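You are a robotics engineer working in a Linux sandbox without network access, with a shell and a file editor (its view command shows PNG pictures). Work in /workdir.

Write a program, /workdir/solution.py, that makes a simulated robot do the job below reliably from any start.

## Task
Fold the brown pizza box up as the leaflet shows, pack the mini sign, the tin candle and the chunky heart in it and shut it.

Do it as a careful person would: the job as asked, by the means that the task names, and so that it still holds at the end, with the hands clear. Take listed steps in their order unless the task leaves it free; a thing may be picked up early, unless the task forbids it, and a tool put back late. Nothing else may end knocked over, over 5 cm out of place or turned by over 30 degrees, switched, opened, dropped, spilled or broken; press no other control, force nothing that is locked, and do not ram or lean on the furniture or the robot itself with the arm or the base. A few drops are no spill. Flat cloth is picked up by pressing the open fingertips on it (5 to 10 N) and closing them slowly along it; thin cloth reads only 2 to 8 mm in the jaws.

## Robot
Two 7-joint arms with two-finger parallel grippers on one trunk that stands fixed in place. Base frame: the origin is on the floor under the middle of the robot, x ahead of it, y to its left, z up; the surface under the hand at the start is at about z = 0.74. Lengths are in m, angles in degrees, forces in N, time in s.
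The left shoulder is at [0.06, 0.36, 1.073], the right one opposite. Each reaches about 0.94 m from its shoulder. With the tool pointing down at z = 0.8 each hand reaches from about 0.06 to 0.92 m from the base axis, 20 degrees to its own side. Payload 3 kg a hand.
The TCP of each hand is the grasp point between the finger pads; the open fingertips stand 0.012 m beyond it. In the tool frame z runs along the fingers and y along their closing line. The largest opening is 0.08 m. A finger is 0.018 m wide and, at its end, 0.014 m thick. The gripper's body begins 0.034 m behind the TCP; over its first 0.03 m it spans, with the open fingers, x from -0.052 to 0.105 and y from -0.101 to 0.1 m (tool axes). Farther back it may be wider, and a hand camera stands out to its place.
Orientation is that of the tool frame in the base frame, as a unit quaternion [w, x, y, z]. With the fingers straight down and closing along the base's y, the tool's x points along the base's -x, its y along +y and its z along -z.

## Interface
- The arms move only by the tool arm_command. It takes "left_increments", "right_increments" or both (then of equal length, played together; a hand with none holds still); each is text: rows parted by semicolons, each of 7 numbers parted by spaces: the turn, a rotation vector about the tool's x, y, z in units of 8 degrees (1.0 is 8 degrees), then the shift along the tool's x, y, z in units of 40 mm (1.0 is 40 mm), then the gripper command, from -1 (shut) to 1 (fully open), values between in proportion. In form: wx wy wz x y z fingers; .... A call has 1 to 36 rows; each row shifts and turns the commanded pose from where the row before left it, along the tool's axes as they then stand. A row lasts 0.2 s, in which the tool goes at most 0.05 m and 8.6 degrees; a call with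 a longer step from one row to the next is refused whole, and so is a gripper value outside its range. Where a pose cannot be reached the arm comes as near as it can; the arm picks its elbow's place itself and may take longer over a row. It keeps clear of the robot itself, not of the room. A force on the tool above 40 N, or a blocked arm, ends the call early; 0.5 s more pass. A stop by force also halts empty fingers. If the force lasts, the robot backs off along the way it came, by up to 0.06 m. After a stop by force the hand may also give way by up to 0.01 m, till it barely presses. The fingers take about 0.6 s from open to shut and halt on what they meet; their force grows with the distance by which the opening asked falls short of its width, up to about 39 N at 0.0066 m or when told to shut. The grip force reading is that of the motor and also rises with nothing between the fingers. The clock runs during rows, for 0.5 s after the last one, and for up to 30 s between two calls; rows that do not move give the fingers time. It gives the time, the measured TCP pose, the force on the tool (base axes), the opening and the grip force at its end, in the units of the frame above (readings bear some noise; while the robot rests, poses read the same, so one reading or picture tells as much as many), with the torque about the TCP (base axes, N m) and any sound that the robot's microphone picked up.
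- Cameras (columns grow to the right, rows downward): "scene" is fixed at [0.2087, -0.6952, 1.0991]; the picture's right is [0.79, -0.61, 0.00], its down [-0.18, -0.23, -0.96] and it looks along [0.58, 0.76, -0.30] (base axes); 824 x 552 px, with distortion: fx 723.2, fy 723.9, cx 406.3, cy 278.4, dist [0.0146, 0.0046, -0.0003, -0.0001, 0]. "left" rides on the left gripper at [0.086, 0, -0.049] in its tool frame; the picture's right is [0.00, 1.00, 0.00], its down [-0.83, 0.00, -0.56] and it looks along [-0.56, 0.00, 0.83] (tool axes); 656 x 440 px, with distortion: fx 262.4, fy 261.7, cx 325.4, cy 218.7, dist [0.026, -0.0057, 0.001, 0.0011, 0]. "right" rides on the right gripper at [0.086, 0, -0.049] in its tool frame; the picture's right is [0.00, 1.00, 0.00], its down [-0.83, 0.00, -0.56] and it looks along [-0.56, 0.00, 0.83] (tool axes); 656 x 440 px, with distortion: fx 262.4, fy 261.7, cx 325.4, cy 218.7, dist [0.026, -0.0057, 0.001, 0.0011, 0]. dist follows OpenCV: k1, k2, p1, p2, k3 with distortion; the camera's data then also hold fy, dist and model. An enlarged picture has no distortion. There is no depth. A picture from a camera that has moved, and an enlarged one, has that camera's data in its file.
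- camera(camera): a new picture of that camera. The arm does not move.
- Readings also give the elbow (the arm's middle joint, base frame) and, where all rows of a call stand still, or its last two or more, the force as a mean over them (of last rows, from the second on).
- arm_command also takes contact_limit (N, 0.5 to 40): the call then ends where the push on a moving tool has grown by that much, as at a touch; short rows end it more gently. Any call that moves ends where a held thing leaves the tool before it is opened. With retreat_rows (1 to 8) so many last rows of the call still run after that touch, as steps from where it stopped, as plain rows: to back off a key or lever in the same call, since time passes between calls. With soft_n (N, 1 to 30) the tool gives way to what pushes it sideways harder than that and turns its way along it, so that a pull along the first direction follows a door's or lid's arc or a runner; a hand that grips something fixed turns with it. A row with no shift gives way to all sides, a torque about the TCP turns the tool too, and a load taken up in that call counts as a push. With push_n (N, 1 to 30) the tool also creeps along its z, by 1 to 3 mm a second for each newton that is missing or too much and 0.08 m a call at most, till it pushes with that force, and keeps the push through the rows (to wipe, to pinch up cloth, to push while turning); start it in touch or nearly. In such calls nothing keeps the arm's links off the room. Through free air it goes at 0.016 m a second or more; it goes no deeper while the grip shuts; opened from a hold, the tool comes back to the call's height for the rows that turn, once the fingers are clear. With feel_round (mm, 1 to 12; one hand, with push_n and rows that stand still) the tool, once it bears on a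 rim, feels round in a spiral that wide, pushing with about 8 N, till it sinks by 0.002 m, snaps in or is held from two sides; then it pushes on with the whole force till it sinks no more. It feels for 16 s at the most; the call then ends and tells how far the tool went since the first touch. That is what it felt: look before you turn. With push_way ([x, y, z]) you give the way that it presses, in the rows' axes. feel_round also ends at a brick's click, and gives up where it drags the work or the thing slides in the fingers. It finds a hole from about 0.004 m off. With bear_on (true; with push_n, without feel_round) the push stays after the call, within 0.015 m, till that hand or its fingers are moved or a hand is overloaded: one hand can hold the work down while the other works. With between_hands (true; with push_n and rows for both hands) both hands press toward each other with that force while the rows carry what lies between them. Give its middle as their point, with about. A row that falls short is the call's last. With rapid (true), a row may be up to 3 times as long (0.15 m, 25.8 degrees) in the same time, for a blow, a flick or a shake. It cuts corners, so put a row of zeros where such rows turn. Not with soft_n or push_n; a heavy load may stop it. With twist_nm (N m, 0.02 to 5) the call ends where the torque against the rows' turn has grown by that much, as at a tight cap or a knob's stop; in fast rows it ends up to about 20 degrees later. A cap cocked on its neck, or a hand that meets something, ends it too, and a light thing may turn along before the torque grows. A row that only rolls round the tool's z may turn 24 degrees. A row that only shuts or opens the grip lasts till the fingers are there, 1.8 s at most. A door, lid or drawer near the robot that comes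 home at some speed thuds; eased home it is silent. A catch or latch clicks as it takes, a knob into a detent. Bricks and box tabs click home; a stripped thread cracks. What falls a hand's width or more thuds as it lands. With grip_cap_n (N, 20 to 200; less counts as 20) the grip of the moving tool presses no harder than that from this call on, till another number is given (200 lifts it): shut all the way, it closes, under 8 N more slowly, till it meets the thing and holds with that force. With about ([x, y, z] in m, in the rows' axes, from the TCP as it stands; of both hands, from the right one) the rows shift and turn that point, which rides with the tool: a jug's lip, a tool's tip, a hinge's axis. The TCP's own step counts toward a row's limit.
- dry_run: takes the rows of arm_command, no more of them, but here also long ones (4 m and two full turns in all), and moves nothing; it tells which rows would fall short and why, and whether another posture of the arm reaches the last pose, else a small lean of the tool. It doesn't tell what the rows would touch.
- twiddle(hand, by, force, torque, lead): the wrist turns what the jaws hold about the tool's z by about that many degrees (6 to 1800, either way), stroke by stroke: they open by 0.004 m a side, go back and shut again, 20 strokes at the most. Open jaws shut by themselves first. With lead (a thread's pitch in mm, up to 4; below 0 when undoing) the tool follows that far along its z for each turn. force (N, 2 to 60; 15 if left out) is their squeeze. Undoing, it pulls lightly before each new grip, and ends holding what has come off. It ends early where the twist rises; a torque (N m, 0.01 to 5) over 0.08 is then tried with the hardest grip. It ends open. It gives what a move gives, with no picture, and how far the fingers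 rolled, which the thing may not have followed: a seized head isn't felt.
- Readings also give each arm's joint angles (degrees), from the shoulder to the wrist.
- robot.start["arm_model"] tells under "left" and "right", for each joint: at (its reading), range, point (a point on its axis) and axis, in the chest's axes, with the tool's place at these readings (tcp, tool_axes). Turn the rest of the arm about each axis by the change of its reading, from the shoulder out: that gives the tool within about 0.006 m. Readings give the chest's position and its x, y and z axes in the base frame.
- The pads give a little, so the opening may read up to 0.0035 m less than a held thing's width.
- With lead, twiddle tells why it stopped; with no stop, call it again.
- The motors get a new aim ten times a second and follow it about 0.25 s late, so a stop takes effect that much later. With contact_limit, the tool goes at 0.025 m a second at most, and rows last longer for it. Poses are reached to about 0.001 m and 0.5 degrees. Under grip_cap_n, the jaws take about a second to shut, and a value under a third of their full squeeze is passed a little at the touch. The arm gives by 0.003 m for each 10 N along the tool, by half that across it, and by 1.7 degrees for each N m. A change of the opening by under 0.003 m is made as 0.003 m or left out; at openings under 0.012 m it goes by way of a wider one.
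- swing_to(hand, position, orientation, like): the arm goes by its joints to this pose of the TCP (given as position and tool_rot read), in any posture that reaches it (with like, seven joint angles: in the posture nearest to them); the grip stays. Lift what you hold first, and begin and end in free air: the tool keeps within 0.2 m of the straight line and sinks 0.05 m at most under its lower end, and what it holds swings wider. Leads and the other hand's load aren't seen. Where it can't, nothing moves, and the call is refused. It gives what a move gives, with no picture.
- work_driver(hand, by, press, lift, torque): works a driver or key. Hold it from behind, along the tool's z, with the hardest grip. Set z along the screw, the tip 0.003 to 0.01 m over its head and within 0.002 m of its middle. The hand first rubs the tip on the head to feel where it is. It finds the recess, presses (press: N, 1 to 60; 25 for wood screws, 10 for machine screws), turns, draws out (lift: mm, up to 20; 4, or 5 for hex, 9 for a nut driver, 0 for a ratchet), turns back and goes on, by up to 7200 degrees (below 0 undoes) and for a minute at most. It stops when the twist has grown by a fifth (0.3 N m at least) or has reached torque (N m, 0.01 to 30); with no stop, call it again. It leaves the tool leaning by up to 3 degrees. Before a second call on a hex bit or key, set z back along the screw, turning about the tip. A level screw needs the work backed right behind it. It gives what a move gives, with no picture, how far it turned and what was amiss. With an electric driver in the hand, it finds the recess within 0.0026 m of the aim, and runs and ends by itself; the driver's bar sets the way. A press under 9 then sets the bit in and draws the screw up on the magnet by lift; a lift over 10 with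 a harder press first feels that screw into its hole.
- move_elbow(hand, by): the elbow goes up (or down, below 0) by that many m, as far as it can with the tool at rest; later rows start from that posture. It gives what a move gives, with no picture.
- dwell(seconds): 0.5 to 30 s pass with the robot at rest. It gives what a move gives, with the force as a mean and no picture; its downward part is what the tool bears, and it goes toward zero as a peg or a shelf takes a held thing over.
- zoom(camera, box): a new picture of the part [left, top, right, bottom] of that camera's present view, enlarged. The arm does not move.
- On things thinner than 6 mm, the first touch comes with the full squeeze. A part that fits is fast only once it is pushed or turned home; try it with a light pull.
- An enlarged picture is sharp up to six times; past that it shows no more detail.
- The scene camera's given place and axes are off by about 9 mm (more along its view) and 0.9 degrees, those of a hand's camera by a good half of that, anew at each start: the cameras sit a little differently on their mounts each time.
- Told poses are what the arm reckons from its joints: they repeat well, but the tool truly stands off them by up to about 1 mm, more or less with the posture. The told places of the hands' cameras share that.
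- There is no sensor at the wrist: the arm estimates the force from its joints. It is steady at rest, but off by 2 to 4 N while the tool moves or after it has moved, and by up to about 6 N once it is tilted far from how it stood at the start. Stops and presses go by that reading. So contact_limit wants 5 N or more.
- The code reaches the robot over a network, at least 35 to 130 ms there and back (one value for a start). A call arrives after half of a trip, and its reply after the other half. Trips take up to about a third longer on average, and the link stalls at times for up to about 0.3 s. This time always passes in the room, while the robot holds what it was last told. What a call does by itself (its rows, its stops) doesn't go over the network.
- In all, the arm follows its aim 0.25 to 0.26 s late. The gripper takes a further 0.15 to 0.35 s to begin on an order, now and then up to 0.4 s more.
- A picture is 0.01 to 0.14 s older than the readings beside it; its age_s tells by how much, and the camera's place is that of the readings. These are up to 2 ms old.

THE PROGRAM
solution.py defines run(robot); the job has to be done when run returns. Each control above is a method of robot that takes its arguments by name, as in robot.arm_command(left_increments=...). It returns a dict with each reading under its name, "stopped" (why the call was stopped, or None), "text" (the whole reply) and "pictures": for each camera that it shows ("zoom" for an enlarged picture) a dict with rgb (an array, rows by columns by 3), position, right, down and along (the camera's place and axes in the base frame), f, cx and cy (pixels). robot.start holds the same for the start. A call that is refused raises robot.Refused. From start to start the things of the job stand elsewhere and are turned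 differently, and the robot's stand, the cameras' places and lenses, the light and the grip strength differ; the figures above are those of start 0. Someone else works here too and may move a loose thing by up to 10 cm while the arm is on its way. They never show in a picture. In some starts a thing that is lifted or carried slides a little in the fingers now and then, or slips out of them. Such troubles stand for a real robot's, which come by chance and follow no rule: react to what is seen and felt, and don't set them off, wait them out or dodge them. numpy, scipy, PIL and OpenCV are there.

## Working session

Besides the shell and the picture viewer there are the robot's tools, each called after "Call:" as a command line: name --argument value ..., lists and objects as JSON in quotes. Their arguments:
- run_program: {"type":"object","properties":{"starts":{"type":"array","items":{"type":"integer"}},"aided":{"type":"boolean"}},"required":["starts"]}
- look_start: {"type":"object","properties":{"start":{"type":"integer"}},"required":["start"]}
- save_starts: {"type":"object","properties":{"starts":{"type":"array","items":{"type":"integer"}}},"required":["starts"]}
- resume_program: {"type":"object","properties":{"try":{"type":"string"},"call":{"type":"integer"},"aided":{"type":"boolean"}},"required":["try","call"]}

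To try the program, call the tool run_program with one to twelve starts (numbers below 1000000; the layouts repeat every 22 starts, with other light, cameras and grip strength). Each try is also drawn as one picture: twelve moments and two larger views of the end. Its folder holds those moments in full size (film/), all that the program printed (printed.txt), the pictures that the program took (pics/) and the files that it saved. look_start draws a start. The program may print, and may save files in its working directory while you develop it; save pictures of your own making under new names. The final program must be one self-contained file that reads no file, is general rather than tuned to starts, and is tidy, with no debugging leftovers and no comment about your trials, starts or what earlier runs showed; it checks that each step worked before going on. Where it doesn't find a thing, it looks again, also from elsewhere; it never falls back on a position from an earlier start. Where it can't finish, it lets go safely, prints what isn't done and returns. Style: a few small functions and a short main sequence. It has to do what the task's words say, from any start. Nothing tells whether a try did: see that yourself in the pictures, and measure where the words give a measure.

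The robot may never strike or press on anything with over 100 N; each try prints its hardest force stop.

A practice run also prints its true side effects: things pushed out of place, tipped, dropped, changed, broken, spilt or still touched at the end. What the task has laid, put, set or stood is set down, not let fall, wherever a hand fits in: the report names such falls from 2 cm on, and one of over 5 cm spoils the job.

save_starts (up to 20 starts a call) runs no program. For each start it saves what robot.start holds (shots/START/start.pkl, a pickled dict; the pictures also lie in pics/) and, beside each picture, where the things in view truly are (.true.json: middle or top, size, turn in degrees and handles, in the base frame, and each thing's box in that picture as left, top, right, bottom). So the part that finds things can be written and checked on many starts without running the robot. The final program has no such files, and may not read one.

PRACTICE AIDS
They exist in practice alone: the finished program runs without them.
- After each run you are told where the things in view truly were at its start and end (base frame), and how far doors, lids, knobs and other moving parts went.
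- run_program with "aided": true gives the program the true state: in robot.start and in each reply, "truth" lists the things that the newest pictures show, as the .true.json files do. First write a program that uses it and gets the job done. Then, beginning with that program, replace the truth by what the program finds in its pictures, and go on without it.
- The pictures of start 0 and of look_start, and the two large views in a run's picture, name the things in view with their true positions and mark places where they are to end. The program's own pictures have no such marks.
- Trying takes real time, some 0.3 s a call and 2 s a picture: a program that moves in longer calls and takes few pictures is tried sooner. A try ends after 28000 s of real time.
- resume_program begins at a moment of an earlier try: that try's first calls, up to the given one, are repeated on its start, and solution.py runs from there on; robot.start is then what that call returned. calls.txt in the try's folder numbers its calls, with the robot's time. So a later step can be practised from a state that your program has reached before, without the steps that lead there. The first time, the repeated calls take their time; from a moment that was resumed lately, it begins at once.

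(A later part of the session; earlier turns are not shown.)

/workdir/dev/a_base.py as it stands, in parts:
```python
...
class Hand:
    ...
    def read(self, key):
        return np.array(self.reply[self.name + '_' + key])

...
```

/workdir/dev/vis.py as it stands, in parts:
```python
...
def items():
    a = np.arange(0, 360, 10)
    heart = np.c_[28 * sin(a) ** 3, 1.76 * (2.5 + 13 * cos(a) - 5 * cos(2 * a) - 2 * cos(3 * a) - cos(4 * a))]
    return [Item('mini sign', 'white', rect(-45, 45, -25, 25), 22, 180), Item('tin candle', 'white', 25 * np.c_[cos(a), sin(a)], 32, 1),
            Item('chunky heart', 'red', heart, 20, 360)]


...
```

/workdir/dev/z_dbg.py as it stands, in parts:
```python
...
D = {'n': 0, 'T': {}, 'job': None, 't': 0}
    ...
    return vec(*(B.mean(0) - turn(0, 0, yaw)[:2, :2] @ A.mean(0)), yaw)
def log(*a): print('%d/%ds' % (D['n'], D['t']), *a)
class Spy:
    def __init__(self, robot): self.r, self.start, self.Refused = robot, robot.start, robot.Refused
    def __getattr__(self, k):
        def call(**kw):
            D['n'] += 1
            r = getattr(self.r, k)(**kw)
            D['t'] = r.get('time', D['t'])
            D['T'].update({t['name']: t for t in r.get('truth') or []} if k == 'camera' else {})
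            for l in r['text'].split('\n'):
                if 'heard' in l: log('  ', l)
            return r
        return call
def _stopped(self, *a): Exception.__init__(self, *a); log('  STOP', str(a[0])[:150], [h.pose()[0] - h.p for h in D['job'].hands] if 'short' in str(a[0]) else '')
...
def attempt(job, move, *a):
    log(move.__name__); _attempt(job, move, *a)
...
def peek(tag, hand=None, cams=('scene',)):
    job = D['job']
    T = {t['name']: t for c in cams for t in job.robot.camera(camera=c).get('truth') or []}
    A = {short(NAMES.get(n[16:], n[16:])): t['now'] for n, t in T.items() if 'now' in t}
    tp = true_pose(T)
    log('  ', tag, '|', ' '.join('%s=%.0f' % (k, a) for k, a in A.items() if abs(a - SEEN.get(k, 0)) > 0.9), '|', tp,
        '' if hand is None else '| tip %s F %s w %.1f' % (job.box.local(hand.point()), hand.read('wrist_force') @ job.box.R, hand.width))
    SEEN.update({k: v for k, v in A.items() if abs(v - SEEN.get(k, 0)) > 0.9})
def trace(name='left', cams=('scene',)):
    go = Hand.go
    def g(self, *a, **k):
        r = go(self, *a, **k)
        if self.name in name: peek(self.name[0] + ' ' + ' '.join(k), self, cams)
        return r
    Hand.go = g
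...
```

Call:
run_program --starts '[0,1,3]' --aided true

```text
start 0: the program ran to its end; ended at 467 s after 218 calls; force stops 2, the hardest at 40 N; side effects: none; picture: runs/100_start0/film.png
truly, at the start (base frame, m): brown pizza box middle [0.717, 0.069, 0.741], turned 166.0 degrees; mini sign middle [0.622, -0.329, 0.751], turned 2.0 degrees; brown pizza box inside top [0.717, 0.068, 0.743], turned 166.0 degrees; tin candle middle [0.753, -0.321, 0.756], turned -12.0 degrees; chunky heart middle [0.87, 0.33, 0.75], turned -91.0 degrees; brown pizza box right front ear middle [0.639, 0.211, 0.741], turned to -0.0 degrees (shut 90.0, open 0.0); brown pizza box right side middle [0.61, 0.097, 0.741], turned to 0.0 degrees (shut 90.0, open 0.0); brown pizza box lid flap middle [0.635, -0.252, 0.741], turned to 0.0 degrees (shut 90.0, open 0.0); brown pizza box lid middle [0.661, -0.15, 0.741], turned to 0.0 degrees (shut 90.0, open 0.0); brown pizza box right back ear middle [0.582, -0.015, 0.741], turned to 0.0 degrees (shut 90.0, open 0.0); brown pizza box right lid wing middle [0.563, -0.128, 0.741], turned to 0.0 degrees (shut 90.0, open 0.0); brown pizza box front wall middle [0.746, 0.182, 0.741], turned to -0.0 degrees (shut 90.0, open 0.0); brown pizza box wall top middle [0.753, 0.208, 0.741], turned to -0.0 degrees (shut 90.0, open 0.0); brown pizza box inner wall middle [0.76, 0.234, 0.741], turned to 0.0 degrees (shut 90.0, open 0.0); brown pizza box left lid wing middle [0.758, -0.178, 0.741], turned to 0.0 degrees (shut 90.0, open 0.0); brown pizza box back wall middle [0.688, -0.043, 0.741], turned to -0.0 degrees (shut 90.0, open 0.0)
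truly, at the end (base frame, m): brown pizza box middle [0.659, 0.094, 0.741], turned -178.0 degrees; mini sign middle [0.845, -0.356, 0.751], turned 2.0 degrees; brown pizza box inside top [0.659, 0.092, 0.743], turned -178.0 degrees; tin candle middle [0.814, -0.271, 0.756], turned -12.0 degrees; chunky heart middle [0.87, 0.33, 0.75], turned -91.0 degrees; brown pizza box left front ear middle [0.723, 0.194, 0.773], turned to 71.5 degrees (shut 90.0, open 0.0); brown pizza box right front ear middle [0.587, 0.188, 0.773], turned to 72.6 degrees (shut 90.0, open 0.0); brown pizza box inner wall middle [0.652, 0.262, 0.753], turned to 1.1 degrees (shut 90.0, open 0.0); brown pizza box wall top middle [0.653, 0.236, 0.744], turned to 17.7 degrees (shut 90.0, open 0.0); brown pizza box front wall middle [0.654, 0.209, 0.742], turned to 1.4 degrees (shut 90.0, open 0.0); brown pizza box lid flap middle [0.673, -0.238, 0.742], turned to 0.1 degrees (shut 90.0, open 0.0); brown pizza box lid middle [0.669, -0.132, 0.741], turned to 0.0 degrees (shut 90.0, open 0.0); brown pizza box left lid wing middle [0.77, -0.131, 0.742], turned to 0.2 degrees (shut 90.0, open 0.0); brown pizza box right lid wing middle [0.568, -0.14, 0.742], turned to 0.2 degrees (shut 90.0, open 0.0); brown pizza box left side middle [0.753, 0.098, 0.764], turned to 71.3 degrees (shut 90.0, open 0.0); brown pizza box right side middle [0.565, 0.09, 0.764], turned to 71.6 degrees (shut 90.0, open 0.0)
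truly, parts that move: brown pizza box right front ear turns from 90 (shut) to 0 (open) degrees: -0 at the start, -18.2 to 73.4 on the way, 72.6 at the end; brown pizza box right side turns from 90 (shut) to 0 (open) degrees: 0 at the start, 0 to 143.6 on the way, 71.6 at the end; brown pizza box lid flap turns from 90 (shut) to 0 (open) degrees: 0 at the start, 0 to 0.1 on the way, 0.1 at the end; brown pizza box lid turns from 90 (shut) to 0 (open) degrees: 0 at the start, -0.3 to 0.1 on the way, 0 at the end; brown pizza box right back ear turns from 90 (shut) to 0 (open) degrees: 0 at the start, -18.2 to 0.2 on the way, -6.2 at the end; brown pizza box right lid wing turns from 90 (shut) to 0 (open) degrees: 0 at the start, 0 to 0.3 on the way, 0.2 at the end; brown pizza box front wall turns from 90 (shut) to 0 (open) degrees: -0 at the start, -0.1 to 13.2 on the way, 1.4 at the end; brown pizza box wall top turns from 90 (shut) to 0 (open) degrees: -0 at the start, -0 to 36.1 on the way, 17.7 at the end
 -1.7 -0.5]
6/5s survey [717.1  68.3 -14.5] err [ 0.1 -1.   0.1] 
6/5s  table [ 554.9 -390.   428. ] leaflet [ 905.5 -298.8] [978.5 114.8] [array([ 0. ,  0. ,  0.2, -0.3, -6. ,  7.7,  0.3]), array([ 0. , -0.6,  0.2, -0.3,  0.8,  5. ,  0.6])]
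6/5s   [ 620.1 -329.8    1.5] err [-1.9 -0.8 -0.5] [ 753.3 -322.3    0. ] err [ 0.3 -1.3  0. ] [870.3 328.3 268.5] err [ 0.3 -1.7 -0.5]
7/5s   grip mini sign right h 181 0 0 room 68
11/15s   sight mini sign True [ 623.  -328.9    1.5] err [ 1.   0.1 -0.5]
14/22s   held 49.3
18/32s   lowered 0.3 [ 846.  -356.     1.5] w 49.3
23/38s   sight mini sign True [ 846.3 -356.5    1.5] err [ 1.3 -0.5 -0.5]
23/38s drag
34/66s  look [668.7 106.7  -5.3] err [-0.6 -0.6 -0.1] 
34/66s drag
45/92s  look [658.6 108.2  -2.8] err [-0.8 -1.4  0.1] 
45/92s drag
56/118s  look [654.3 110.   -1.5] err [-0.9 -1.  -0.2] 
56/118s drag
67/143s  look [651.  109.5  -0.7] err [-0.9 -1.2 -0.1] 
67/143s fold_far_side
97/203s  look [646.7 112.2   1.6] err [-1.1 -1.1 -0.1] fs=74(74) ffe=-6(-6) fbe=-6(-6)
97/203s fold_near_side
107/227s   STOP the right hand fell short [array([ 4.3, -1. , -0.4]), array([0., 0., 0.])]
111/232s  look [649.2 110.8   2.4] err [-0.5 -1.8  0.1] ns=75(74) nfe=-9(-7) nbe=5()
111/232s fold_front_ears
126/266s  look [649.6 110.5   2.3] err [-0.4 -2.2 -0.1] ffe=72(72) nfe=76(73) fs=71(71) ns=69(72)
126/266s crease_front
145/314s   STOP stopped in row 20 (right hand): the arm was blocked (hand on something outside); the commanded pose is now the measured one 
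151/323s  look [652.3 100.3   2.5] err [-0.6 -2.3  0.1] wt=2(17) FW=8(0) iw=-1(0)
151/323s crease_front
165/356s   STOP stopped in row 14 (right hand): the force on the tool passed its limit at 40 N (the readings are from after the stop); the commanded pose is now the m 
171/365s  look [654.   99.3   2.3] err [-0.7 -2.3 -0. ] wt=-1(18) FW=10(0) iw=-0(1)
171/365s crease_front
190/412s   STOP stopped in row 20 (right hand): the arm was blocked (hand on something outside); the commanded pose is now the measured one 
196/421s  look [656.8  94.5   2.3] err [-0.9 -2.1  0. ] wt=-2(17) FW=10(0) iw=0(0)
196/421s crease_front
210/455s   STOP stopped in row 14 (right hand): the force on the tool passed its limit at 40 N (the readings are from after the stop) (forearm on the other arm); the  
216/464s  look [658.5  91.5   2.4] err [-0.7 -2.1 -0. ] wt=-2(18) FW=11(1) iw=-0(1)
Not done: fold the tray, fold the lid and the back wall, pack the items, shut the lid ("crease front" did not work).

start 1: the program ran to its end; ended at 696 s after 328 calls; force stops 2, the hardest at 40 N; side effects: none; picture: runs/100_start1/film.png
truly, at the start (base frame, m): brown pizza box middle [0.655, 0.013, 0.741], turned 151.0 degrees; mini sign middle [0.562, -0.413, 0.751], turned 77.0 degrees; brown pizza box inside top [0.655, 0.011, 0.743], turned 151.0 degrees; tin candle middle [0.686, -0.428, 0.756], turned 11.0 degrees; chunky heart middle [0.795, 0.261, 0.75], turned -158.0 degrees; brown pizza box front wall middle [0.712, 0.113, 0.741], turned to -0.0 degrees (shut 90.0, open 0.0); brown pizza box wall top middle [0.726, 0.137, 0.741], turned to -0.0 degrees (shut 90.0, open 0.0); brown pizza box inner wall middle [0.739, 0.161, 0.741], turned to 0.0 degrees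 (shut 90.0, open 0.0); brown pizza box right front ear middle [0.617, 0.169, 0.741], turned to -0.0 degrees (shut 90.0, open 0.0); brown pizza box lid flap middle [0.492, -0.277, 0.741], turned to 0.0 degrees (shut 90.0, open 0.0); brown pizza box right side middle [0.559, 0.067, 0.741], turned to 0.0 degrees (shut 90.0, open 0.0); brown pizza box left front ear middle [0.809, 0.06, 0.741], turned to -0.0 degrees (shut 90.0, open 0.0); brown pizza box left lid wing middle [0.63, -0.237, 0.741], turned to 0.0 degrees (shut 90.0, open 0.0); brown pizza box left side middle [0.752, -0.042, 0.741], turned to 0.0 degrees (shut 90.0, open 0.0); brown pizza box lid middle [0.544, -0.184, 0.741], turned to -0.0 degrees (shut 90.0, open 0.0); brown pizza box back wall middle [0.598, -0.088, 0.741], turned to -0.0 degrees (shut 90.0, open 0.0)
truly, at the end (base frame, m): brown pizza box middle [0.609, 0.089, 0.741], turned 179.0 degrees; mini sign middle [0.562, -0.413, 0.751], turned 77.0 degrees; brown pizza box inside top [0.609, 0.088, 0.743], turned 179.0 degrees; tin candle middle [0.686, -0.428, 0.756], turned 11.0 degrees; chunky heart middle [0.795, 0.261, 0.75], turned -158.0 degrees; brown pizza box wall top middle [0.61, 0.178, 0.79], turned to 89.9 degrees (shut 90.0, open 0.0); brown pizza box inner wall middle [0.61, 0.174, 0.766], turned to 89.2 degrees (shut 90.0, open 0.0); brown pizza box front wall middle [0.61, 0.181, 0.766], turned to 89.4 degrees (shut 90.0, open 0.0); brown pizza box left front ear middle [0.667, 0.177, 0.766], turned to 89.6 degrees (shut 90.0, open 0.0); brown pizza box right lid wing middle [0.511, -0.133, 0.784], turned to 46.1 degrees (shut 90.0, open 0.0); brown pizza box right side middle [0.522, 0.09, 0.766], turned to 89.3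 degrees (shut 90.0, open 0.0); brown pizza box left side middle [0.696, 0.088, 0.766], turned to 89.3 degrees (shut 90.0, open 0.0); brown pizza box right back ear middle [0.548, 0.001, 0.766], turned to 87.4 degrees (shut 90.0, open 0.0); brown pizza box lid middle [0.606, -0.134, 0.771], turned to -1.9 degrees (shut 90.0, open 0.0); brown pizza box lid flap middle [0.605, -0.218, 0.808], turned to 79.7 degrees (shut 90.0, open 0.0); brown pizza box left back ear middle [0.668, -0.001, 0.766], turned to 86.4 degrees (shut 90.0, open 0.0)
truly, parts that move: brown pizza box front wall turns from 90 (shut) to 0 (open) degrees: -0 at the start, -0 to 90.5 on the way, 89.4 at the end; brown pizza box wall top turns from 90 (shut) to 0 (open) degrees: -0 at the start, -0 to 97.5 on the way, 89.9 at the end; brown pizza box inner wall turns from 90 (shut) to 0 (open) degrees: 0 at the start, 0 to 108 on the way, 89.2 at the end; brown pizza box right front ear turns from 90 (shut) to 0 (open) degrees: -0 at the start, -21.1 to 117.4 on the way, 89.6 at the end; brown pizza box lid flap turns from 90 (shut) to 0 (open) degrees: 0 at the start, 0 to 167.8 on the way, 79.7 at the end; brown pizza box right side turns from 90 (shut) to 0 (open) degrees: 0 at the start, 0 to 144.8 on the way, 89.3 at the end; brown pizza box left front ear turns from 90 (shut) to 0 (open) degrees: -0 at the start, -17.7 to 118.2 on the way, 89.6 at the end; brown pizza box left lid wing turns from 90 (shut) to 0 (open) degrees: 0 at the start, 0 to 104.3 on the way, 52 at the end
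0.3  2.1] 
28/66s drag
39/92s  look [604.9 108.5 -10. ] err [-0.4  0.7  0.3] 
39/92s drag
50/118s  look [603.9 108.8  -8. ] err [-0.   0.9  0.3] 
50/118s drag
61/144s  look [603.8 108.9  -5.9] err [-0.2  1.   0.3] 
61/144s drag
72/169s  look [604.2 109.1  -4.1] err [-0.1  1.1  0.6] 
72/169s drag
83/194s  look [603.1 109.5  -2.2] err [-0.   1.2  0.3] 
83/194s fold_far_side
113/251s  look [598.3 111.7  -0.1] err [-0.4  0.8  0.5] fs=73(74) ffe=-6(-7) fbe=-7(-7)
113/251s fold_near_side
123/276s   STOP the right hand fell short [array([ 3. , -1.3, -0.4]), array([0., 0., 0.])]
127/281s  look [599.8 111.3   0.3] err [-0.4  1.   0.5] ns=72(74) nfe=-9(-9) nbe=2()
127/281s fold_front_ears
142/313s  look [599.7 111.3   0.3] err [-0.5  0.9  0.5] ffe=72(70) nfe=76(72) fs=71(72) ns=71(72)
142/313s crease_front
161/359s   STOP stopped in row 28 (right hand): the force on the tool passed its limit at 40 N (the readings are from after the stop); the commanded pose is now the m 
167/367s  look [602.1 100.6   0.4] err [-0.1  0.7  0.4] wt=16(21) FW=8(4) iw=-2(0)
167/367s roll_front
193/426s    heard: click, click
198/432s  look [604.8  93.1   0.7] err [0.7 0.5 0.2] fs=91(89) ns=83(89) ffe=89(90) nfe=89(90) FW=89(89) wt=91(89) iw=89(90)
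198/432s fold_back_ears
213/468s  look [602.9  93.9   0.1] err [-0.5  1.   0.4] fbe=89() nbe=90()
213/468s fold_far_wing
243/524s  look [606.1  91.9  -1.4] err [-0.6  0.8  0.6] fw=51(52)
243/524s fold_near_wing
257/554s  look [606.3  91.8  -0.7] err [-0.5  0.7  0.6] nw=46(46)
257/554s fold_flap
280/601s  look [605.8  93.6  -0.5] err [-0.6  1.3  0.5] flap=78(87)
280/601s lift_lid
294/634s  look [607.4  92.6  -0.3] err [-0.3  0.7  0.4] bw=18() lid=-4(-1)
294/634s raise_back
296/641s   STOP nothing was felt under the left hand 
301/647s  look [607.6  91.6  -0.5] err [-0.1 -0.3  0.2] bw=15() lid=-1(-1)
301/647s raise_back
303/654s   STOP nothing was felt under the left hand 
308/659s  look [607.6  91.3  -0.5] err [-0.2 -0.6  0.2] bw=15() lid=-1(-1)
308/659s raise_back
310/666s   STOP nothing was felt under the left hand 
315/670s  look [607.7  91.4  -0.6] err [-0.  -0.5  0.1] bw=15() lid=-1(-1)
315/670s raise_back
320/685s   STOP stopped in row 3 (left hand): the force on the tool passed its limit at 40 N (the readings are from after the stop); the commanded pose is now the mea 
326/693s  look [608.9  89.6  -0.6] err [0.2 0.5 0.1] bw=14() lid=-2(-2)
Not done: fold the lid and the back wall, pack the items, shut the lid ("raise back" did not work).

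start 3: the program ran to its end; ended at 609 s after 290 calls; force stops 4, the hardest at 44 N; side effects: none; picture: runs/100_start3/film.png
truly, at the start (base frame, m): brown pizza box middle [0.686, 0.124, 0.741], turned -177.0 degrees; mini sign middle [0.883, -0.27, 0.751], turned 90.0 degrees; brown pizza box inside top [0.686, 0.123, 0.743], turned -177.0 degrees; tin candle middle [0.52, -0.265, 0.756], turned -45.0 degrees; chunky heart middle [0.555, 0.321, 0.75], turned -93.0 degrees; brown pizza box lid flap middle [0.705, -0.207, 0.741], turned to 0.0 degrees (shut 90.0, open 0.0); brown pizza box right lid wing middle [0.598, -0.111, 0.741], turned to 0.0 degrees (shut 90.0, open 0.0); brown pizza box right front ear middle [0.569, 0.235, 0.741], turned to -0.0 degrees (shut 90.0, open 0.0); brown pizza box right side middle [0.575, 0.118, 0.741], turned to 0.0 degrees (shut 90.0, open 0.0); brown pizza box lid middle [0.699, -0.102, 0.741], turned to 0.0 degrees (shut 90.0, open 0.0); brown pizza box front wall middle [0.679, 0.24, 0.741], turned to -0.0 degrees (shut 90.0, open 0.0); brown pizza box wall top middle [0.677, 0.267, 0.741], turned to -0.0 degrees (shut 90.0, open 0.0); brown pizza box inner wall middle [0.676, 0.294, 0.741], turned to 0.0 degrees (shut 90.0, open 0.0); brown pizza box right back ear middle [0.582, 0.003, 0.741], turned to 0.0 degrees (shut 90.0, open 0.0); tea towel middle [0.608, -0.557, 0.757], its own corners [[0.734, -0.555, 0.742], [0.639, -0.547, 0.741], [0.485, -0.625, 0.741], [0.557, -0.515, 0.755]], 19% lying open; brown pizza box left lid wing middle [0.8, -0.099, 0.741], turned to 0.0 degrees (shut 90.0, open 0.0)
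truly, at the end (base frame, m): brown pizza box middle [0.539, 0.114, 0.741], turned 171.0 degrees; mini sign middle [0.883, -0.27, 0.751], turned 90.0 degrees; brown pizza box inside top [0.539, 0.112, 0.743], turned 171.0 degrees; tin candle middle [0.521, -0.359, 0.756], turned -45.0 degrees; chunky heart middle [0.62, 0.389, 0.75], turned -112.0 degrees; brown pizza box inner wall middle [0.555, 0.212, 0.795], turned to 55.3 degrees (shut 90.0, open 0.0); brown pizza box wall top middle [0.558, 0.234, 0.782], turned to 50.1 degrees (shut 90.0, open 0.0); brown pizza box left front ear middle [0.616, 0.196, 0.771], turned to 79.5 degrees (shut 90.0, open 0.0); brown pizza box front wall middle [0.556, 0.219, 0.76], turned to 50.5 degrees (shut 90.0, open 0.0); brown pizza box lid flap middle [0.488, -0.214, 0.742], turned to 0.3 degrees (shut 90.0, open 0.0); brown pizza box left lid wing middle [0.603, -0.129, 0.742], turned to 0.2 degrees (shut 90.0, open 0.0); brown pizza box right front ear middle [0.45, 0.247, 0.75], turned to -0.4 degrees (shut 90.0, open 0.0); brown pizza box lid middle [0.504, -0.11, 0.741], turned to -0.0 degrees (shut 90.0, open 0.0); brown pizza box left side middle [0.63, 0.1, 0.765], turned to 78.7 degrees (shut 90.0, open 0.0); brown pizza box right side middle [0.432, 0.131, 0.751], turned to 22.0 degrees (shut 90.0, open 0.0); brown pizza box left back ear middle [0.615, -0.014, 0.764], turned to -6.5 degrees (shut 90.0, open 0.0)
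truly, parts that move: brown pizza box lid flap turns from 90 (shut) to 0 (open) degrees: 0 at the start, 0 to 0.3 on the way, 0.3 at the end; brown pizza box right lid wing turns from 90 (shut) to 0 (open) degrees: 0 at the start, 0 to 0.4 on the way, 0.3 at the end; brown pizza box right front ear turns from 90 (shut) to 0 (open) degrees: -0 at the start, -0.4 to 0.1 on the way, -0.4 at the end; brown pizza box right side turns from 90 (shut) to 0 (open) degrees: 0 at the start, -0.1 to 22.6 on the way, 22 at the end; brown pizza box lid turns from 90 (shut) to 0 (open) degrees: 0 at the start, -0.3 to 2.4 on the way, -0 at the end; brown pizza box front wall turns from 90 (shut) to 0 (open) degrees: -0 at the start, -0 to 90.1 on the way, 50.5 at the end; brown pizza box wall top turns from 90 (shut) to 0 (open) degrees: -0 at the start, -0 to 98 on the way, 50.1 at the end; brown pizza box inner wall turns from 90 (shut) to 0 (open) degrees: 0 at the start, 0 to 108.5 on the way, 55.3 at the end
art True [532.8 385.4 247.5] err [ 0.8 -1.6 -1.5]
46/73s   held 49.3
50/82s   lowered 0.3 [618.  388.  247.5] w 49.3
55/87s   sight chunky heart True [619.5 387.5 246. ] err [-0.5 -1.5 -2. ]
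55/87s drag
66/118s  look [569.9 110.4   0.2] err [ 0.3  0.5 -0.2] 
66/118s drag
77/145s  look [553.6 109.9   0.1] err [ 0.3  0.3 -0.2] 
77/145s fold_far_side
100/190s  look [551.2 111.5   1.4] err [ 0.5  0.8 -0.2] fs=74(74) ffe=-5(-7) fbe=-5(-7)
100/190s fold_near_side
107/208s   STOP stopped in row 12 (left hand): the force on the tool passed its limit at 40 N (the readings are from after the stop); the commanded pose is now the me 
113/215s  look [567.1 116.4   6.2] err [ 0.1  1.6 -0.1] ns=73(23) nfe=3(0) nbe=-9()
113/215s drag
124/242s  look [549.9 109.7   2.3] err [-0.   1.8 -0.3] 
124/242s fold_front_ears
139/275s  look [550.1 108.    2.2] err [ 0.3  0.1 -0.4] ffe=74(71) nfe=77(0) fs=71(71) ns=83()
139/275s crease_front
158/321s   STOP stopped in row 25 (right hand): the arm was blocked (hand on something outside); the commanded pose is now the measured one 
164/329s  look [552.9  95.3   2.4] err [-0.3  2.  -0.2] wt=26(21) FW=1(3) iw=0(0)
164/329s roll_front
195/396s  look [541.6 110.7  -5. ] err [ 0.1  2.  -0.2] fs=76(77) ns=66(22) ffe=66(77) nfe=41(-0) FW=54(51) wt=15(54) iw=86(48)
195/396s drag
197/403s   STOP stopped in row 17 (left hand): the force on the tool passed its limit at 40 N (the readings are from after the stop); the commanded pose is now the me 
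202/409s  look [541.6 110.5  -5. ] err [ 0.2  1.5 -0.3] 
202/409s drag
213/437s  look [549.6 109.7  -2.4] err [-0.   2.1 -0.2] 
213/437s roll_front
230/479s   STOP stopped in row 8 (left hand): the force on the tool passed its limit at 44 N (the readings are from after the stop); the commanded pose is now the mea 
235/486s  look [550.9 102.8  -2.8] err [ 0.7  2.  -0.3] fs=75(75) ns=70() ffe=91(76) nfe=90(-0) FW=55(51) wt=43(50) iw=86(48)
235/486s roll_front
252/529s   STOP stopped in row 7 (left hand): the force on the tool passed its limit at 42 N (the readings are from after the stop); the commanded pose is now the mea 
257/536s  look [551.1  95.8  -2.9] err [ 0.9  2.  -0.5] fs=76(76) ns=90() ffe=91(76) nfe=90(-0) FW=55(51) wt=49(52) iw=86(48)
257/536s roll_front
288/606s  look [540.1 115.1  -9.2] err [ 0.7  1.5 -0.2] fs=79(79) ns=100(22) ffe=63(80) nfe=90(-0) FW=52(50) wt=20(50) iw=84(55)
Not done: fold the tray, fold the lid and the back wall, pack the items, shut the lid ("roll front" did not work).
```

```bash
cd /workdir; head -12 runs/100_start1/printed.txt | cut -c1-220; echo; head -24 runs/100_start3/printed.txt | cut -c1-200; sed -n 95,110p runs/100_start3/calls.txt | cut -c1-260; ls runs/100_start3 | tr '\n' ' '; sed -n 1,200p dev/kin.py | grep -n "def " ; grep -n "def " dev/world.py dev/opt.py
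```

```text
6/5s   searched mini sign [ 564.6 -411.5   78. ] err [2.6 1.5 1. ]
6/5s   searched tin candle [ 687.6 -425.3    0. ] err [1.6 2.7 0. ]
6/5s   searched chunky heart [795.2 261.5 204. ] err [0.2 0.5 2. ]
6/5s survey [656.3  12.3 -29.2] err [ 1.2 -0.3  0.3] 
6/5s  table [ 505.6 -488.   330. ] leaflet [ 938.5 -238.8] [865.5 174.8] [array([-0.2,  0.4, -0.6,  4. ,  1.7,  4.4,  0.4]), array([ 0.1, -0. , -0.3,  2. , -3.2,  9.8, -0.1])]
6/5s   [ 564.6 -411.5   78. ] err [2.6 1.5 1. ] [ 687.6 -425.3    0. ] err [1.6 2.7 0. ] [795.2 261.5 204. ] err [0.2 0.5 2. ]
6/5s drag
17/38s   fit failed
17/38s  look [617.9  93.9 -16.7] err [0.2 1.2 0.2] 
17/38s drag
28/66s  look [607.1 104.3 -11.2] err [-1.   0.3  2.1] 
28/66s drag

6/5s   searched mini sign [ 880.7 -267.7   90. ] err [-2.3  2.3  0. ]
6/5s   searched tin candle [ 520.6 -262.2    0. ] err [0.6 2.8 0. ]
6/5s   searched chunky heart [555.6 321.  267. ] err [0.6 0.  0. ]
6/5s survey [686.2 124.6   3.1] err [ 0.6  0.4 -0.3] 
6/5s  table [ 456.1 -388.   430. ] leaflet [ 860.6 -197.5] [831.4 221.5] [array([ 0.2,  0.1, -0.5,  1.1, -3.3,  2.4, -0.1]), array([ 0.1, -0.3,  0.5, -3.4, -5.4,  3.2, -0.3])]
6/5s   [ 880.7 -267.7   90. ] err [-2.3  2.3  0. ] [ 520.6 -262.2    0. ] err [0.6 2.8 0. ] [555.6 321.  267. ] err [0.6 0.  0. ]
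7/5s   grip tin candle right h 240 0 0 room 236
11/19s   sight tin candle True [ 520.1 -260.7    0. ] err [0.1 4.3 0. ]
14/25s   held 52.8
18/34s   lowered 0.0 [ 522. -356.    0.] w 52.8
23/39s   sight tin candle True [ 520.8 -355.2    0. ] err [-0.2  3.8  0. ]
24/39s   grip chunky heart left h 87 0 0 room 197
28/46s   sight chunky heart True [555.1 319.1 267. ] err [ 0.1 -1.9  0. ]
34/56s   grip chunky heart left h 87 0 0 room 196
38/61s   sight chunky heart True [532.6 384.6 249. ] err [ 0.6 -2.4  0. ]
39/61s   grip chunky heart left h 69 0 0 room 244
43/67s   sight chunky heart True [532.8 385.4 247.5] err [ 0.8 -1.6 -1.5]
46/73s   held 49.3
50/82s   lowered 0.3 [618.  388.  247.5] w 49.3
55/87s   sight chunky heart True [619.5 387.5 246. ] err [-0.5 -1.5 -2. ]
55/87s drag
66/118s  look [569.9 110.4   0.2] err [ 0.3  0.5 -0.2] 
66/118s drag
77/145s  look [553.6 109.9   0.1] err [ 0.3  0.3 -0.2] 
95 184.6 s arm_command
96 186.2 s arm_command
97 188.0 s arm_command
98 190.9 s arm_command
99 191.0 s camera
100 191.1 s camera
101 193.1 s arm_command
102 195.9 s arm_command
103 198.3 s arm_command
104 199.7 s arm_command
105 204.3 s arm_command
106 205.3 s arm_command
107 208.1 s arm_command
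108 209.1 s arm_command
109 210.7 s arm_command
110 212.5 s arm_command
calls.txt film film.png look_100.pkl look_113.pkl look_124.pkl look_139.pkl look_164.pkl look_195.pkl look_202.pkl look_213.pkl look_235.pkl look_257.pkl look_288.pkl look_66.pkl look_77.pkl pics printed.txt solution.py state_100.pkl state_113.pkl state_124.pkl state_139.pkl state_164.pkl state_195.pkl state_202.pkl state_213.pkl state_235.pkl state_257.pkl state_288.pkl state_6.pkl state_66.pkl state_77.pkl 7:def tof(h,q):
10:def frames(h,q):
17:def jac(h,F):
21:def ik(h,p,R,q,n=40):
30:def travel(h,p,R,q=None,spin=None):
46:def build():
56:def place(k,h,q,w):
61:def gap(ql,qr,wl=0,wr=0):
70:def slack(h,q):
dev/world.py:6:def rect(x0,x1,y0,y1): return [(x0,y0),(x1,y0),(x1,y1),(x0,y1)]
dev/world.py:14:def place(A):
dev/world.py:21:def build():
dev/world.py:23:    def mesh(name,V):
dev/world.py:33:def solve(h,pose,q=None):
dev/world.py:39:def card_gap(B,A,k,parts=range(8,12),skip=()):
dev/world.py:49:def check(B,A,pl,pr,ql=None,qr=None):
dev/world.py:54:def show(tag,r): print(tag,' '.join(f'{k}={"/".join(map(str,v))}' for k,v in r.items()))
dev/world.py:55:def swivel(h,q,pose,deg):
dev/world.py:64:def pad(C,heading,u,v,z,w=80,lean=(3,0)):
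dev/world.py:66:def holder(B,x,y,psi,lean=0,w=80): return B.tool(x,y,3+9*sin(abs(lean)),psi,(lean*cos(psi),lean*sin(psi)),w)
dev/opt.py:4:def ik6(h,p,R):
dev/opt.py:17:def lowest(k): # lowest point of body/block/cam over the table (x>edge)
dev/opt.py:22:def score(B,A,pl,pr,edge,cache={}):
dev/opt.py:35:def worst(Ts):
dev/opt.py:41:def soft(W): v=np.array([x[0] for x in W.values()],float); return -4*np.log(np.exp(-np.clip(v,-200,200)/4).sum())
dev/opt.py:42:def search(f,lo,hi,n=40,it=30,seed=0,x0=None):
dev/opt.py:49:def report(tag,names,b):
```

```bash
cd /workdir; python3 - <<'E'
def sub(f,a,b):
    s=open(f).read(); assert s.count(a)==1,(f,a,s.count(a)); open(f,'w').write(s.replace(a,b))
Z='dev/z_dbg.py'
sub(Z,"""            D['t'] = r.get('time', D['t'])
""","""            D['t'] = r.get('time', D['t'])
            if k not in ('camera', 'dry_run'):
                import traceback
                where = ' '.join('%s:%d' % (f.name, f.lineno) for f in traceback.extract_stack()[:-1] if f.name not in ('g', 'go', 'play', 'run', 'attempt', '<module>'))[-90:]
                with open('trace.pkl', 'ab') as f: pickle.dump((D['n'], where, kw, {a: b for a, b in r.items() if a not in ('pictures', 'truth')}), f)
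""")
sub(Z,"def log(*a): print('%d/%ds' % (D['n'], D['t']), *a)","""def log(*a):
    print('%d/%ds' % (D['n'], D['t']), *a, file=open('log.txt', 'a'))
    if D.get('echo'): print('%d/%ds' % (D['n'], D['t']), *a)""")
sub('dev/build',"D['n'] = %s\\n","D['n'] = %s; D['echo'] = 1\\n")
E
cat > dev/tr.py <<'E'
import sys,pickle,numpy as np
np.set_printoptions(precision=0,suppress=True,linewidth=220)
def load(run):
    f=open('/workdir/runs/%s/trace.pkl'%run,'rb'); out=[]
    while 1:
        try: out.append(pickle.load(f))
        except EOFError: return out
if __name__=='__main__':
  a,b=int(sys.argv[2]),int(sys.argv[3]); v=sys.argv[4] if len(sys.argv)>4 else ''
  for n,where,kw,r in load(sys.argv[1]):
    if a<=n<=b:
        hs=''.join(h[0] for h in ('left','right') if h+'_increments' in kw)
        print(n,' '.join(where.split()[-2:]),hs,max([len(x.split(';')) for k,x in kw.items() if 'incr' in k]+[0]),[k for k in kw if 'incr' not in k],
              *['%s %s F%s w%.0f'%(h[0].upper(),np.array(r[h+'_position'])*1000-(0,0,740),np.array(r[h+'_wrist_force']),r[h+'_width']*1000) for h in ('left','right')], (r['stopped'] or '')[:130])
        if 'j' in v: print('     ',*[np.array(r[h+'_joint angles']) for h in ('left','right')])
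        if 't' in v: print(r['text'])
E
cat dev/kin.py | sed -n 28,80p; cat dev/world.py | sed -n 33,54p
sh dev/build res 100_start3 100 <<'E'
def go(job):
    trace('left right')
    attempt(job, fold_near_side)
E
```

```text
        q=np.clip(q+d,LO,HI)
    return q,np.linalg.norm(e)
def travel(h,p,R,q=None,spin=None):
    """follow a straight path from q; spin = total turn about vertical (deg) to fix the way round"""
    q=Q0[h] if q is None else q
    T=frames(h,q)[7];p0,R0=T[:3,3],T[:3,:3]
    if spin is not None:
        for a in np.linspace(0,spin,8)[1:]: q,_=ik(h,p0,Rz(a)@R0,q,8)
        R0=Rz(spin)@R0
    rv=Rot.from_matrix(R@R0.T).as_rotvec();n=int(max(np.linalg.norm(p-p0)/0.04,np.linalg.norm(rv)/0.15))+1
    for t in np.linspace(0,1,n+1)[1:]: q,e=ik(h,p0+(p-p0)*t,Rot.from_rotvec(rv*t).as_matrix()@R0,q,40 if t==1 else 5)
    return q,e
# (frame, type, size, pos, axis) ; frame 7 = tool
PARTS=[(3,'capsule',[.06,.04],[0,0,0],'z'),(4,'capsule',[.058,.05],[0,0,-.26],'z'),(4,'capsule',[.04,.07],[0,.075,-.12],'z'),(4,'cylinder',[.05,.045],[0,.085,0],'y'),
 (5,'cylinder',[.048,.05],[0,0,.006],'z'),(5,'cylinder',[.045,.066],[.088,.015,0],'y'),(5,'box',[.044,.04,.04],[.044,0,0],'z'),
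 (6,'cylinder',[.044,.028],[0,0,.08],'z'),
 (7,'box',[.03,.1,.033],[0,0,-.067],'z'),(7,'box',[.012,.02,.02],[-.04,0,-.064],'z'),(7,'box',[.016,.016,.016],[.092,0,-.058],'z'),(7,'box',[.03,.006,.006],[.06,0,-.085],'z')]
NAMES=['elbow','fore1','fore2','wrist5','wrist6a','wrist6b','wrist6c','link7','body','block','cam','stalk','f+','f-']
def build():
    x='<mujoco><worldbody>';A=''
    for h in 'lr':
        for i,(f,t,s,p,a) in enumerate(PARTS+[(7,'box',[.009,.007,.023],0,0)]*2):
            if t=='box':
                A+=f'<mesh name="m{h}{i}" vertex="{" ".join(str(v*sg) for a_ in (1,-1) for b_ in (1,-1) for c_ in (1,-1) for v,sg in zip(s,(a_,b_,c_)))}"/>'
                x+=f'<body mocap="true"><geom type="mesh" mesh="m{h}{i}"/></body>'
            else: x+=f'<body mocap="true"><geom name="{h}{i}" type="{t}" size="{" ".join(map(str,s))}"/></body>'
    m=mujoco.MjModel.from_xml_string(x+'</worldbody><asset>'+A+'</asset></mujoco>');return m,mujoco.MjData(m)
M,D=build();N=len(PARTS)+2
def place(k,h,q,w):
    F=frames(h,q)
    for i,(f,t,s,p,a) in enumerate(PARTS+[(7,0,0,[0,sg*(w/2+.007),-.011],'z') for sg in (1,-1)]):
        T=F[f];p=[p[0],-p[1],p[2]] if h=='left' and f==4 else [p[0],p[1],-p[2]] if h=='left' and f==5 else p;R=T[:3,:3]@(Rx(90) if a=='y' else np.eye(3));D.mocap_pos[k*N+i]=T[:3,3]+T[:3,:3]@np.array(p)
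        qq=Rot.from_matrix(R).as_quat();D.mocap_quat[k*N+i]=qq[[3,0,1,2]]
def gap(ql,qr,wl=0,wr=0):
    place(0,'left',ql,wl);place(1,'right',qr,wr);mujoco.mj_kinematics(M,D);best=(1,)
    for i in range(N):
        for j in range(N):
            if np.linalg.norm(D.geom_xpos[i]-D.geom_xpos[N+j])-M.geom_rbound[i]-M.geom_rbound[N+j]>best[0]: continue
            d=mujoco.mj_geomDistance(M,D,i,N+j,0.3,None)
            if d==0: continue
            if d<best[0]: best=(d,NAMES[i],NAMES[j])
    return (round(best[0]*1000),)+best[1:]
def slack(h,q):
    """mm of reach left, and the nearest joint limit in degrees"""
    F=frames(h,q);return round((0.7165-np.linalg.norm(F[4][:3,3]-F[0][:3,3]))*1000),int(np.minimum(q-LO,HI-q)[[0,1,2,4,5,6]].min())
if __name__=='__main__':
    np.set_printoptions(precision=4,suppress=True)
    for h in Q0: print(frames(h,Q0[h])[7])
    print(frames('right',np.array([12.9, 50.8, 17.8, 96.0, 0.9, 29.9, -73.6]))[7])
    B=box_at(.613,.017,6.3)
    from lib0 import pad
    l=pad(B,-129,20,15,Ry(-2.5)@Rx(-15)@Rz(-90)@DOWN,80,-1); r=B.tip(30,-25,5.7,Rx(15)@Rz(90)@DOWN)
    ql,e=travel('left',*l[:2]);qr,e2=travel('right',*r[:2]);print(ql,e,qr,e2,gap(ql,qr,.08,.08),slack('left',ql),slack('right',qr))
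def solve(h,pose,q=None):
    p,R,w=pose;p=p/1000
    if q is None:
        psi=np.degrees(np.arctan2(R[1,0],R[0,0])); lo=-70 if h=='left' else 70; psi=(psi-lo)%360+lo
        q,e=kin.travel(h,p+[0,0,.1],attitude(psi),spin=psi-180)
    return kin.travel(h,p,R,q)
def card_gap(B,A,k,parts=range(8,12),skip=()):
    for i,(n,(R,t)) in enumerate(place(A).items()):
        D.mocap_pos[2*N+i]=B.at(*t)/1000; D.mocap_quat[2*N+i]=Rot.from_matrix(B.R@R).as_quat()[[3,0,1,2]]
    mujoco.mj_kinematics(M,D); best=(999,)
    for i in parts:
        for j,n in enumerate(PAN):
            if n in skip: continue
            d=mujoco.mj_geomDistance(M,D,k*N+i,2*N+j,0.1,None)*1000
            if d and d<best[0]: best=(round(d),kin.NAMES[i],n)
    return best
def check(B,A,pl,pr,ql=None,qr=None):
    ql,el=solve('left',pl,ql); qr,er=solve('right',pr,qr)
    g=kin.gap(ql,qr,pl[2]/1000,pr[2]/1000)
    sl,sr=kin.slack('left',ql),kin.slack('right',qr)
    return dict(arms=g,cl=card_gap(B,A,0),cr=card_gap(B,A,1),L=sl,R=sr),ql,qr
def show(tag,r): print(tag,' '.join(f'{k}={"/".join(map(str,v))}' for k,v in r.items()))
```

Call:
resume_program --try "100_start3" --call 100 --aided true

```text
start 3: the program ran to its end; ended at 218 s after 20 calls; force stops 0; side effects: none; picture: runs/101_start3/film.png
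truly, at the start (base frame, m): brown pizza box middle [0.686, 0.124, 0.741], turned -177.0 degrees; mini sign middle [0.883, -0.27, 0.751], turned 90.0 degrees; brown pizza box inside top [0.686, 0.123, 0.743], turned -177.0 degrees; tin candle middle [0.52, -0.265, 0.756], turned -45.0 degrees; chunky heart middle [0.555, 0.321, 0.75], turned -93.0 degrees; brown pizza box lid flap middle [0.705, -0.207, 0.741], turned to 0.0 degrees (shut 90.0, open 0.0); brown pizza box right lid wing middle [0.598, -0.111, 0.741], turned to 0.0 degrees (shut 90.0, open 0.0); brown pizza box right front ear middle [0.569, 0.235, 0.741], turned to -0.0 degrees (shut 90.0, open 0.0); brown pizza box right side middle [0.575, 0.118, 0.741], turned to 0.0 degrees (shut 90.0, open 0.0); brown pizza box lid middle [0.699, -0.102, 0.741], turned to 0.0 degrees (shut 90.0, open 0.0); brown pizza box front wall middle [0.679, 0.24, 0.741], turned to -0.0 degrees (shut 90.0, open 0.0); brown pizza box wall top middle [0.677, 0.267, 0.741], turned to -0.0 degrees (shut 90.0, open 0.0); brown pizza box inner wall middle [0.676, 0.294, 0.741], turned to 0.0 degrees (shut 90.0, open 0.0); brown pizza box right back ear middle [0.582, 0.003, 0.741], turned to 0.0 degrees (shut 90.0, open 0.0); tea towel middle [0.608, -0.557, 0.757], its own corners [[0.734, -0.555, 0.742], [0.639, -0.547, 0.741], [0.485, -0.625, 0.741], [0.557, -0.515, 0.755]], 19% lying open; brown pizza box left lid wing middle [0.8, -0.099, 0.741], turned to 0.0 degrees (shut 90.0, open 0.0)
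truly, at the end (base frame, m): brown pizza box middle [0.553, 0.11, 0.741], turned -178.0 degrees; mini sign middle [0.883, -0.27, 0.751], turned 90.0 degrees; brown pizza box inside top [0.553, 0.109, 0.743], turned -178.0 degrees; tin candle middle [0.521, -0.359, 0.756], turned -45.0 degrees; chunky heart middle [0.62, 0.389, 0.75], turned -112.0 degrees; brown pizza box right back ear middle [0.46, -0.008, 0.763], turned to -11.5 degrees (shut 90.0, open 0.0); brown pizza box right side middle [0.46, 0.107, 0.765], turned to 75.5 degrees (shut 90.0, open 0.0); brown pizza box front wall middle [0.548, 0.226, 0.742], turned to 0.1 degrees (shut 90.0, open 0.0); brown pizza box left side middle [0.646, 0.114, 0.765], turned to 73.7 degrees (shut 90.0, open 0.0); brown pizza box left front ear middle [0.644, 0.232, 0.764], turned to -6.7 degrees (shut 90.0, open 0.0); brown pizza box wall top middle [0.547, 0.253, 0.742], turned to -0.0 degrees (shut 90.0, open 0.0); brown pizza box back wall middle [0.557, -0.005, 0.742], turned to 0.1 degrees (shut 90.0, open 0.0); brown pizza box right front ear middle [0.45, 0.223, 0.763], turned to -11.5 degrees (shut 90.0, open 0.0); brown pizza box inner wall middle [0.546, 0.28, 0.742], turned to -0.0 degrees (shut 90.0, open 0.0); brown pizza box right lid wing middle [0.461, -0.123, 0.742], turned to 0.3 degrees (shut 90.0, open 0.0); brown pizza box left back ear middle [0.653, -0.001, 0.764], turned to -6.7 degrees (shut 90.0, open 0.0)
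truly, parts that move: brown pizza box lid flap turns from 90 (shut) to 0 (open) degrees: 0 at the start, 0 to 0.2 on the way, 0.2 at the end; brown pizza box right lid wing turns from 90 (shut) to 0 (open) degrees: 0 at the start, 0 to 0.3 on the way, 0.3 at the end; brown pizza box right front ear turns from 90 (shut) to 0 (open) degrees: -0 at the start, -25.9 to 0.1 on the way, -11.5 at the end; brown pizza box right side turns from 90 (shut) to 0 (open) degrees: 0 at the start, 0 to 146.6 on the way, 75.5 at the end; brown pizza box lid turns from 90 (shut) to 0 (open) degrees: 0 at the start, -0.2 to 0 on the way, -0.1 at the end; brown pizza box front wall turns from 90 (shut) to 0 (open) degrees: -0 at the start, -0 to 0.1 on the way, 0.1 at the end; brown pizza box wall top turns from 90 (shut) to 0 (open) degrees: -0 at the start, -0 to -0 on the way, -0 at the end; brown pizza box inner wall turns from 90 (shut) to 0 (open) degrees: 0 at the start, 0 to 0 on the way, -0 at the end
100/0s fold_near_side
103/195s    l  | fs=74 ffe=-7 fbe=-7 | [550.8 110.6   1.8] | tip [19.7 55.6  6.6] F [-0.7 -2.4  1.5] w 80.0
105/198s    l step contact_limit |  | [550.8 110.6   1.8] | tip [20.  55.6  3.3] F [-1.5 -1.7  0. ] w 80.0
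107/199s    l push bear_on |  | [550.8 110.6   1.8] | tip [19.8 55.5  3. ] F [-4.9  0.5 27.1] w 80.0
109/204s    r  |  | [550.8 110.6   1.8] | tip [-106.1  -71.2    4.7] F [ 0.2 -0.2  0.7] w 79.7
111/205s    r step |  | [551.2 110.6   1.8] | tip [-93.7 -71.1   4.4] F [-4.5  1.   0.5] w 80.0
113/211s    r  | nbe=-26 ns=147 nfe=-26 | [552.6 110.4   2.3] | tip [-32.7 -71.2  35.3] F [-10.1  -3.1  17.2] w 45.8
115/213s    r  | nbe=-12 ns=79 nfe=-12 | [552.6 110.4   2.3] | tip [-68.6 -71.5  54.2] F [0.7 0.4 0.3] w 56.6
117/214s    r step | ns=76 | [552.6 110.4   2.3] | tip [-93.  -71.7  53.9] F [-0.5  0.8 -0.6] w 56.6
118/215s   STOP the right hand fell short [array([ 3.5, -1. , -0.2]), array([0., 0., 0.])]
120/217s    l step |  | [552.6 110.4   2.3] | tip [ 17.4  56.7 104. ] F [-0.9 -2.3  2. ] w 80.0
```

```bash
cd /workdir; python3 dev/tr.py 101_start3 100 120 j; sh dev/build res 100_start3 100 <<'E'
def go(job):
    print(job.robot.start['text'])
    peek('now', job.right, ('scene','left','right'))
E
```

```text
101 _run_module_as_main:203 _run_code:88 lr 3 [] L [564. 370. 241.] F[ 0. -3. -1.] w80 R [ 563. -300.  243.] F[-1.  1. -1.] w80 
      [ 21.  -1. -22. 134.   0.  47. -91.] [ 32.  -1. -26. 133.  -0.  47. -83.]
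102 hold:850 enter:245 l 11 [] L [570. 168.  19.] F[-1. -2.  2.] w80 R [ 563. -300.  242.] F[-1.  0. -1.] w80 
      [ 31.  34.  -9. 125.  14.  22. -78.] [ 32.  -0. -26. 133.  -0.  47. -83.]
104 touch:238 shift:228 l 18 ['contact_limit'] L [570. 168.  15.] F[-2. -2.  0.] w80 R [ 563. -300.  242.] F[-1.  0. -1.] w80 stopped in row 13 (left hand): the force on the tool changed by as much as was asked; the commanded pose now lies on the row's lin
      [ 31.  34.  -9. 125.  14.  22. -78.] [ 32.  -0. -26. 133.  -0.  47. -83.]
106 fold_near_side:952 hold:853 l 4 ['bear_on', 'push_n', 'push_way'] L [570. 168.  15.] F[-5.  0. 27.] w80 R [ 563. -300.  243.] F[-1.  0. -1.] w80 
      [ 31.  34.  -9. 125.  14.  21. -78.] [ 32.  -0. -26. 133.  -0.  47. -83.]
108 bend:936 enter:245 r 14 [] L [570. 168.  15.] F[-5. -0. 28.] w80 R [443.  34.  15.] F[ 0. -0.  1.] w80 
      [ 31.  34.  -9. 125.  14.  21. -78.] [ 35.  39.  14. 136.  17. -24. -68.]
110 fold_near_side:953 bend:937 r 2 [] L [570. 168.  15.] F[-4.  0. 27.] w80 R [456.  34.  15.] F[-4.  1.  0.] w80 
      [ 31.  34.  -8. 125.  14.  21. -78.] [ 34.  39.  13. 135.  16. -22. -68.]
112 fold_near_side:953 bend:942 r 24 [] L [571. 167.  15.] F[-3.  2. 29.] w80 R [516.  35.  46.] F[-10.  -3.  17.] w46 
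      [ 31.  34.  -9. 125.  14.  22. -77.] [ 32.  37.  11. 129.  13. -15. -70.]
114 fold_near_side:953 bend:943 r 7 [] L [571. 167.  15.] F[-3.  2. 27.] w80 R [480.  34.  65.] F[1. 0. 0.] w57 
      [ 31.  34.  -9. 125.  14.  22. -77.] [ 34.  32.  11. 135.  15. -16. -68.]
116 let_go:637 leave:249 r 2 [] L [571. 167.  15.] F[-3.  2. 28.] w80 R [456.  33.  64.] F[-0.  1. -1.] w57 
      [ 31.  34.  -9. 125.  14.  22. -77.] [ 36.  30.  11. 139.  16. -18. -67.]
118 let_go:639 leave:249 r 4 [] L [571. 167.  15.] F[-3.  1. 28.] w80 R [456.  33. 109.] F[ 0.  0. -1.] w57 
      [ 31.  34.  -9. 125.  14.  22. -77.] [ 38.  22.  10. 141.  17. -12. -66.]
119 let_go:639 leave:249 l 6 [] L [567. 169. 116.] F[-1. -2.  2.] w80 R [456.  33. 109.] F[ 0.  0. -1.] w57 
      [ 33.  20. -12. 129.   8.  32. -74.] [ 38.  22.  10. 141.  17. -12. -66.]
```

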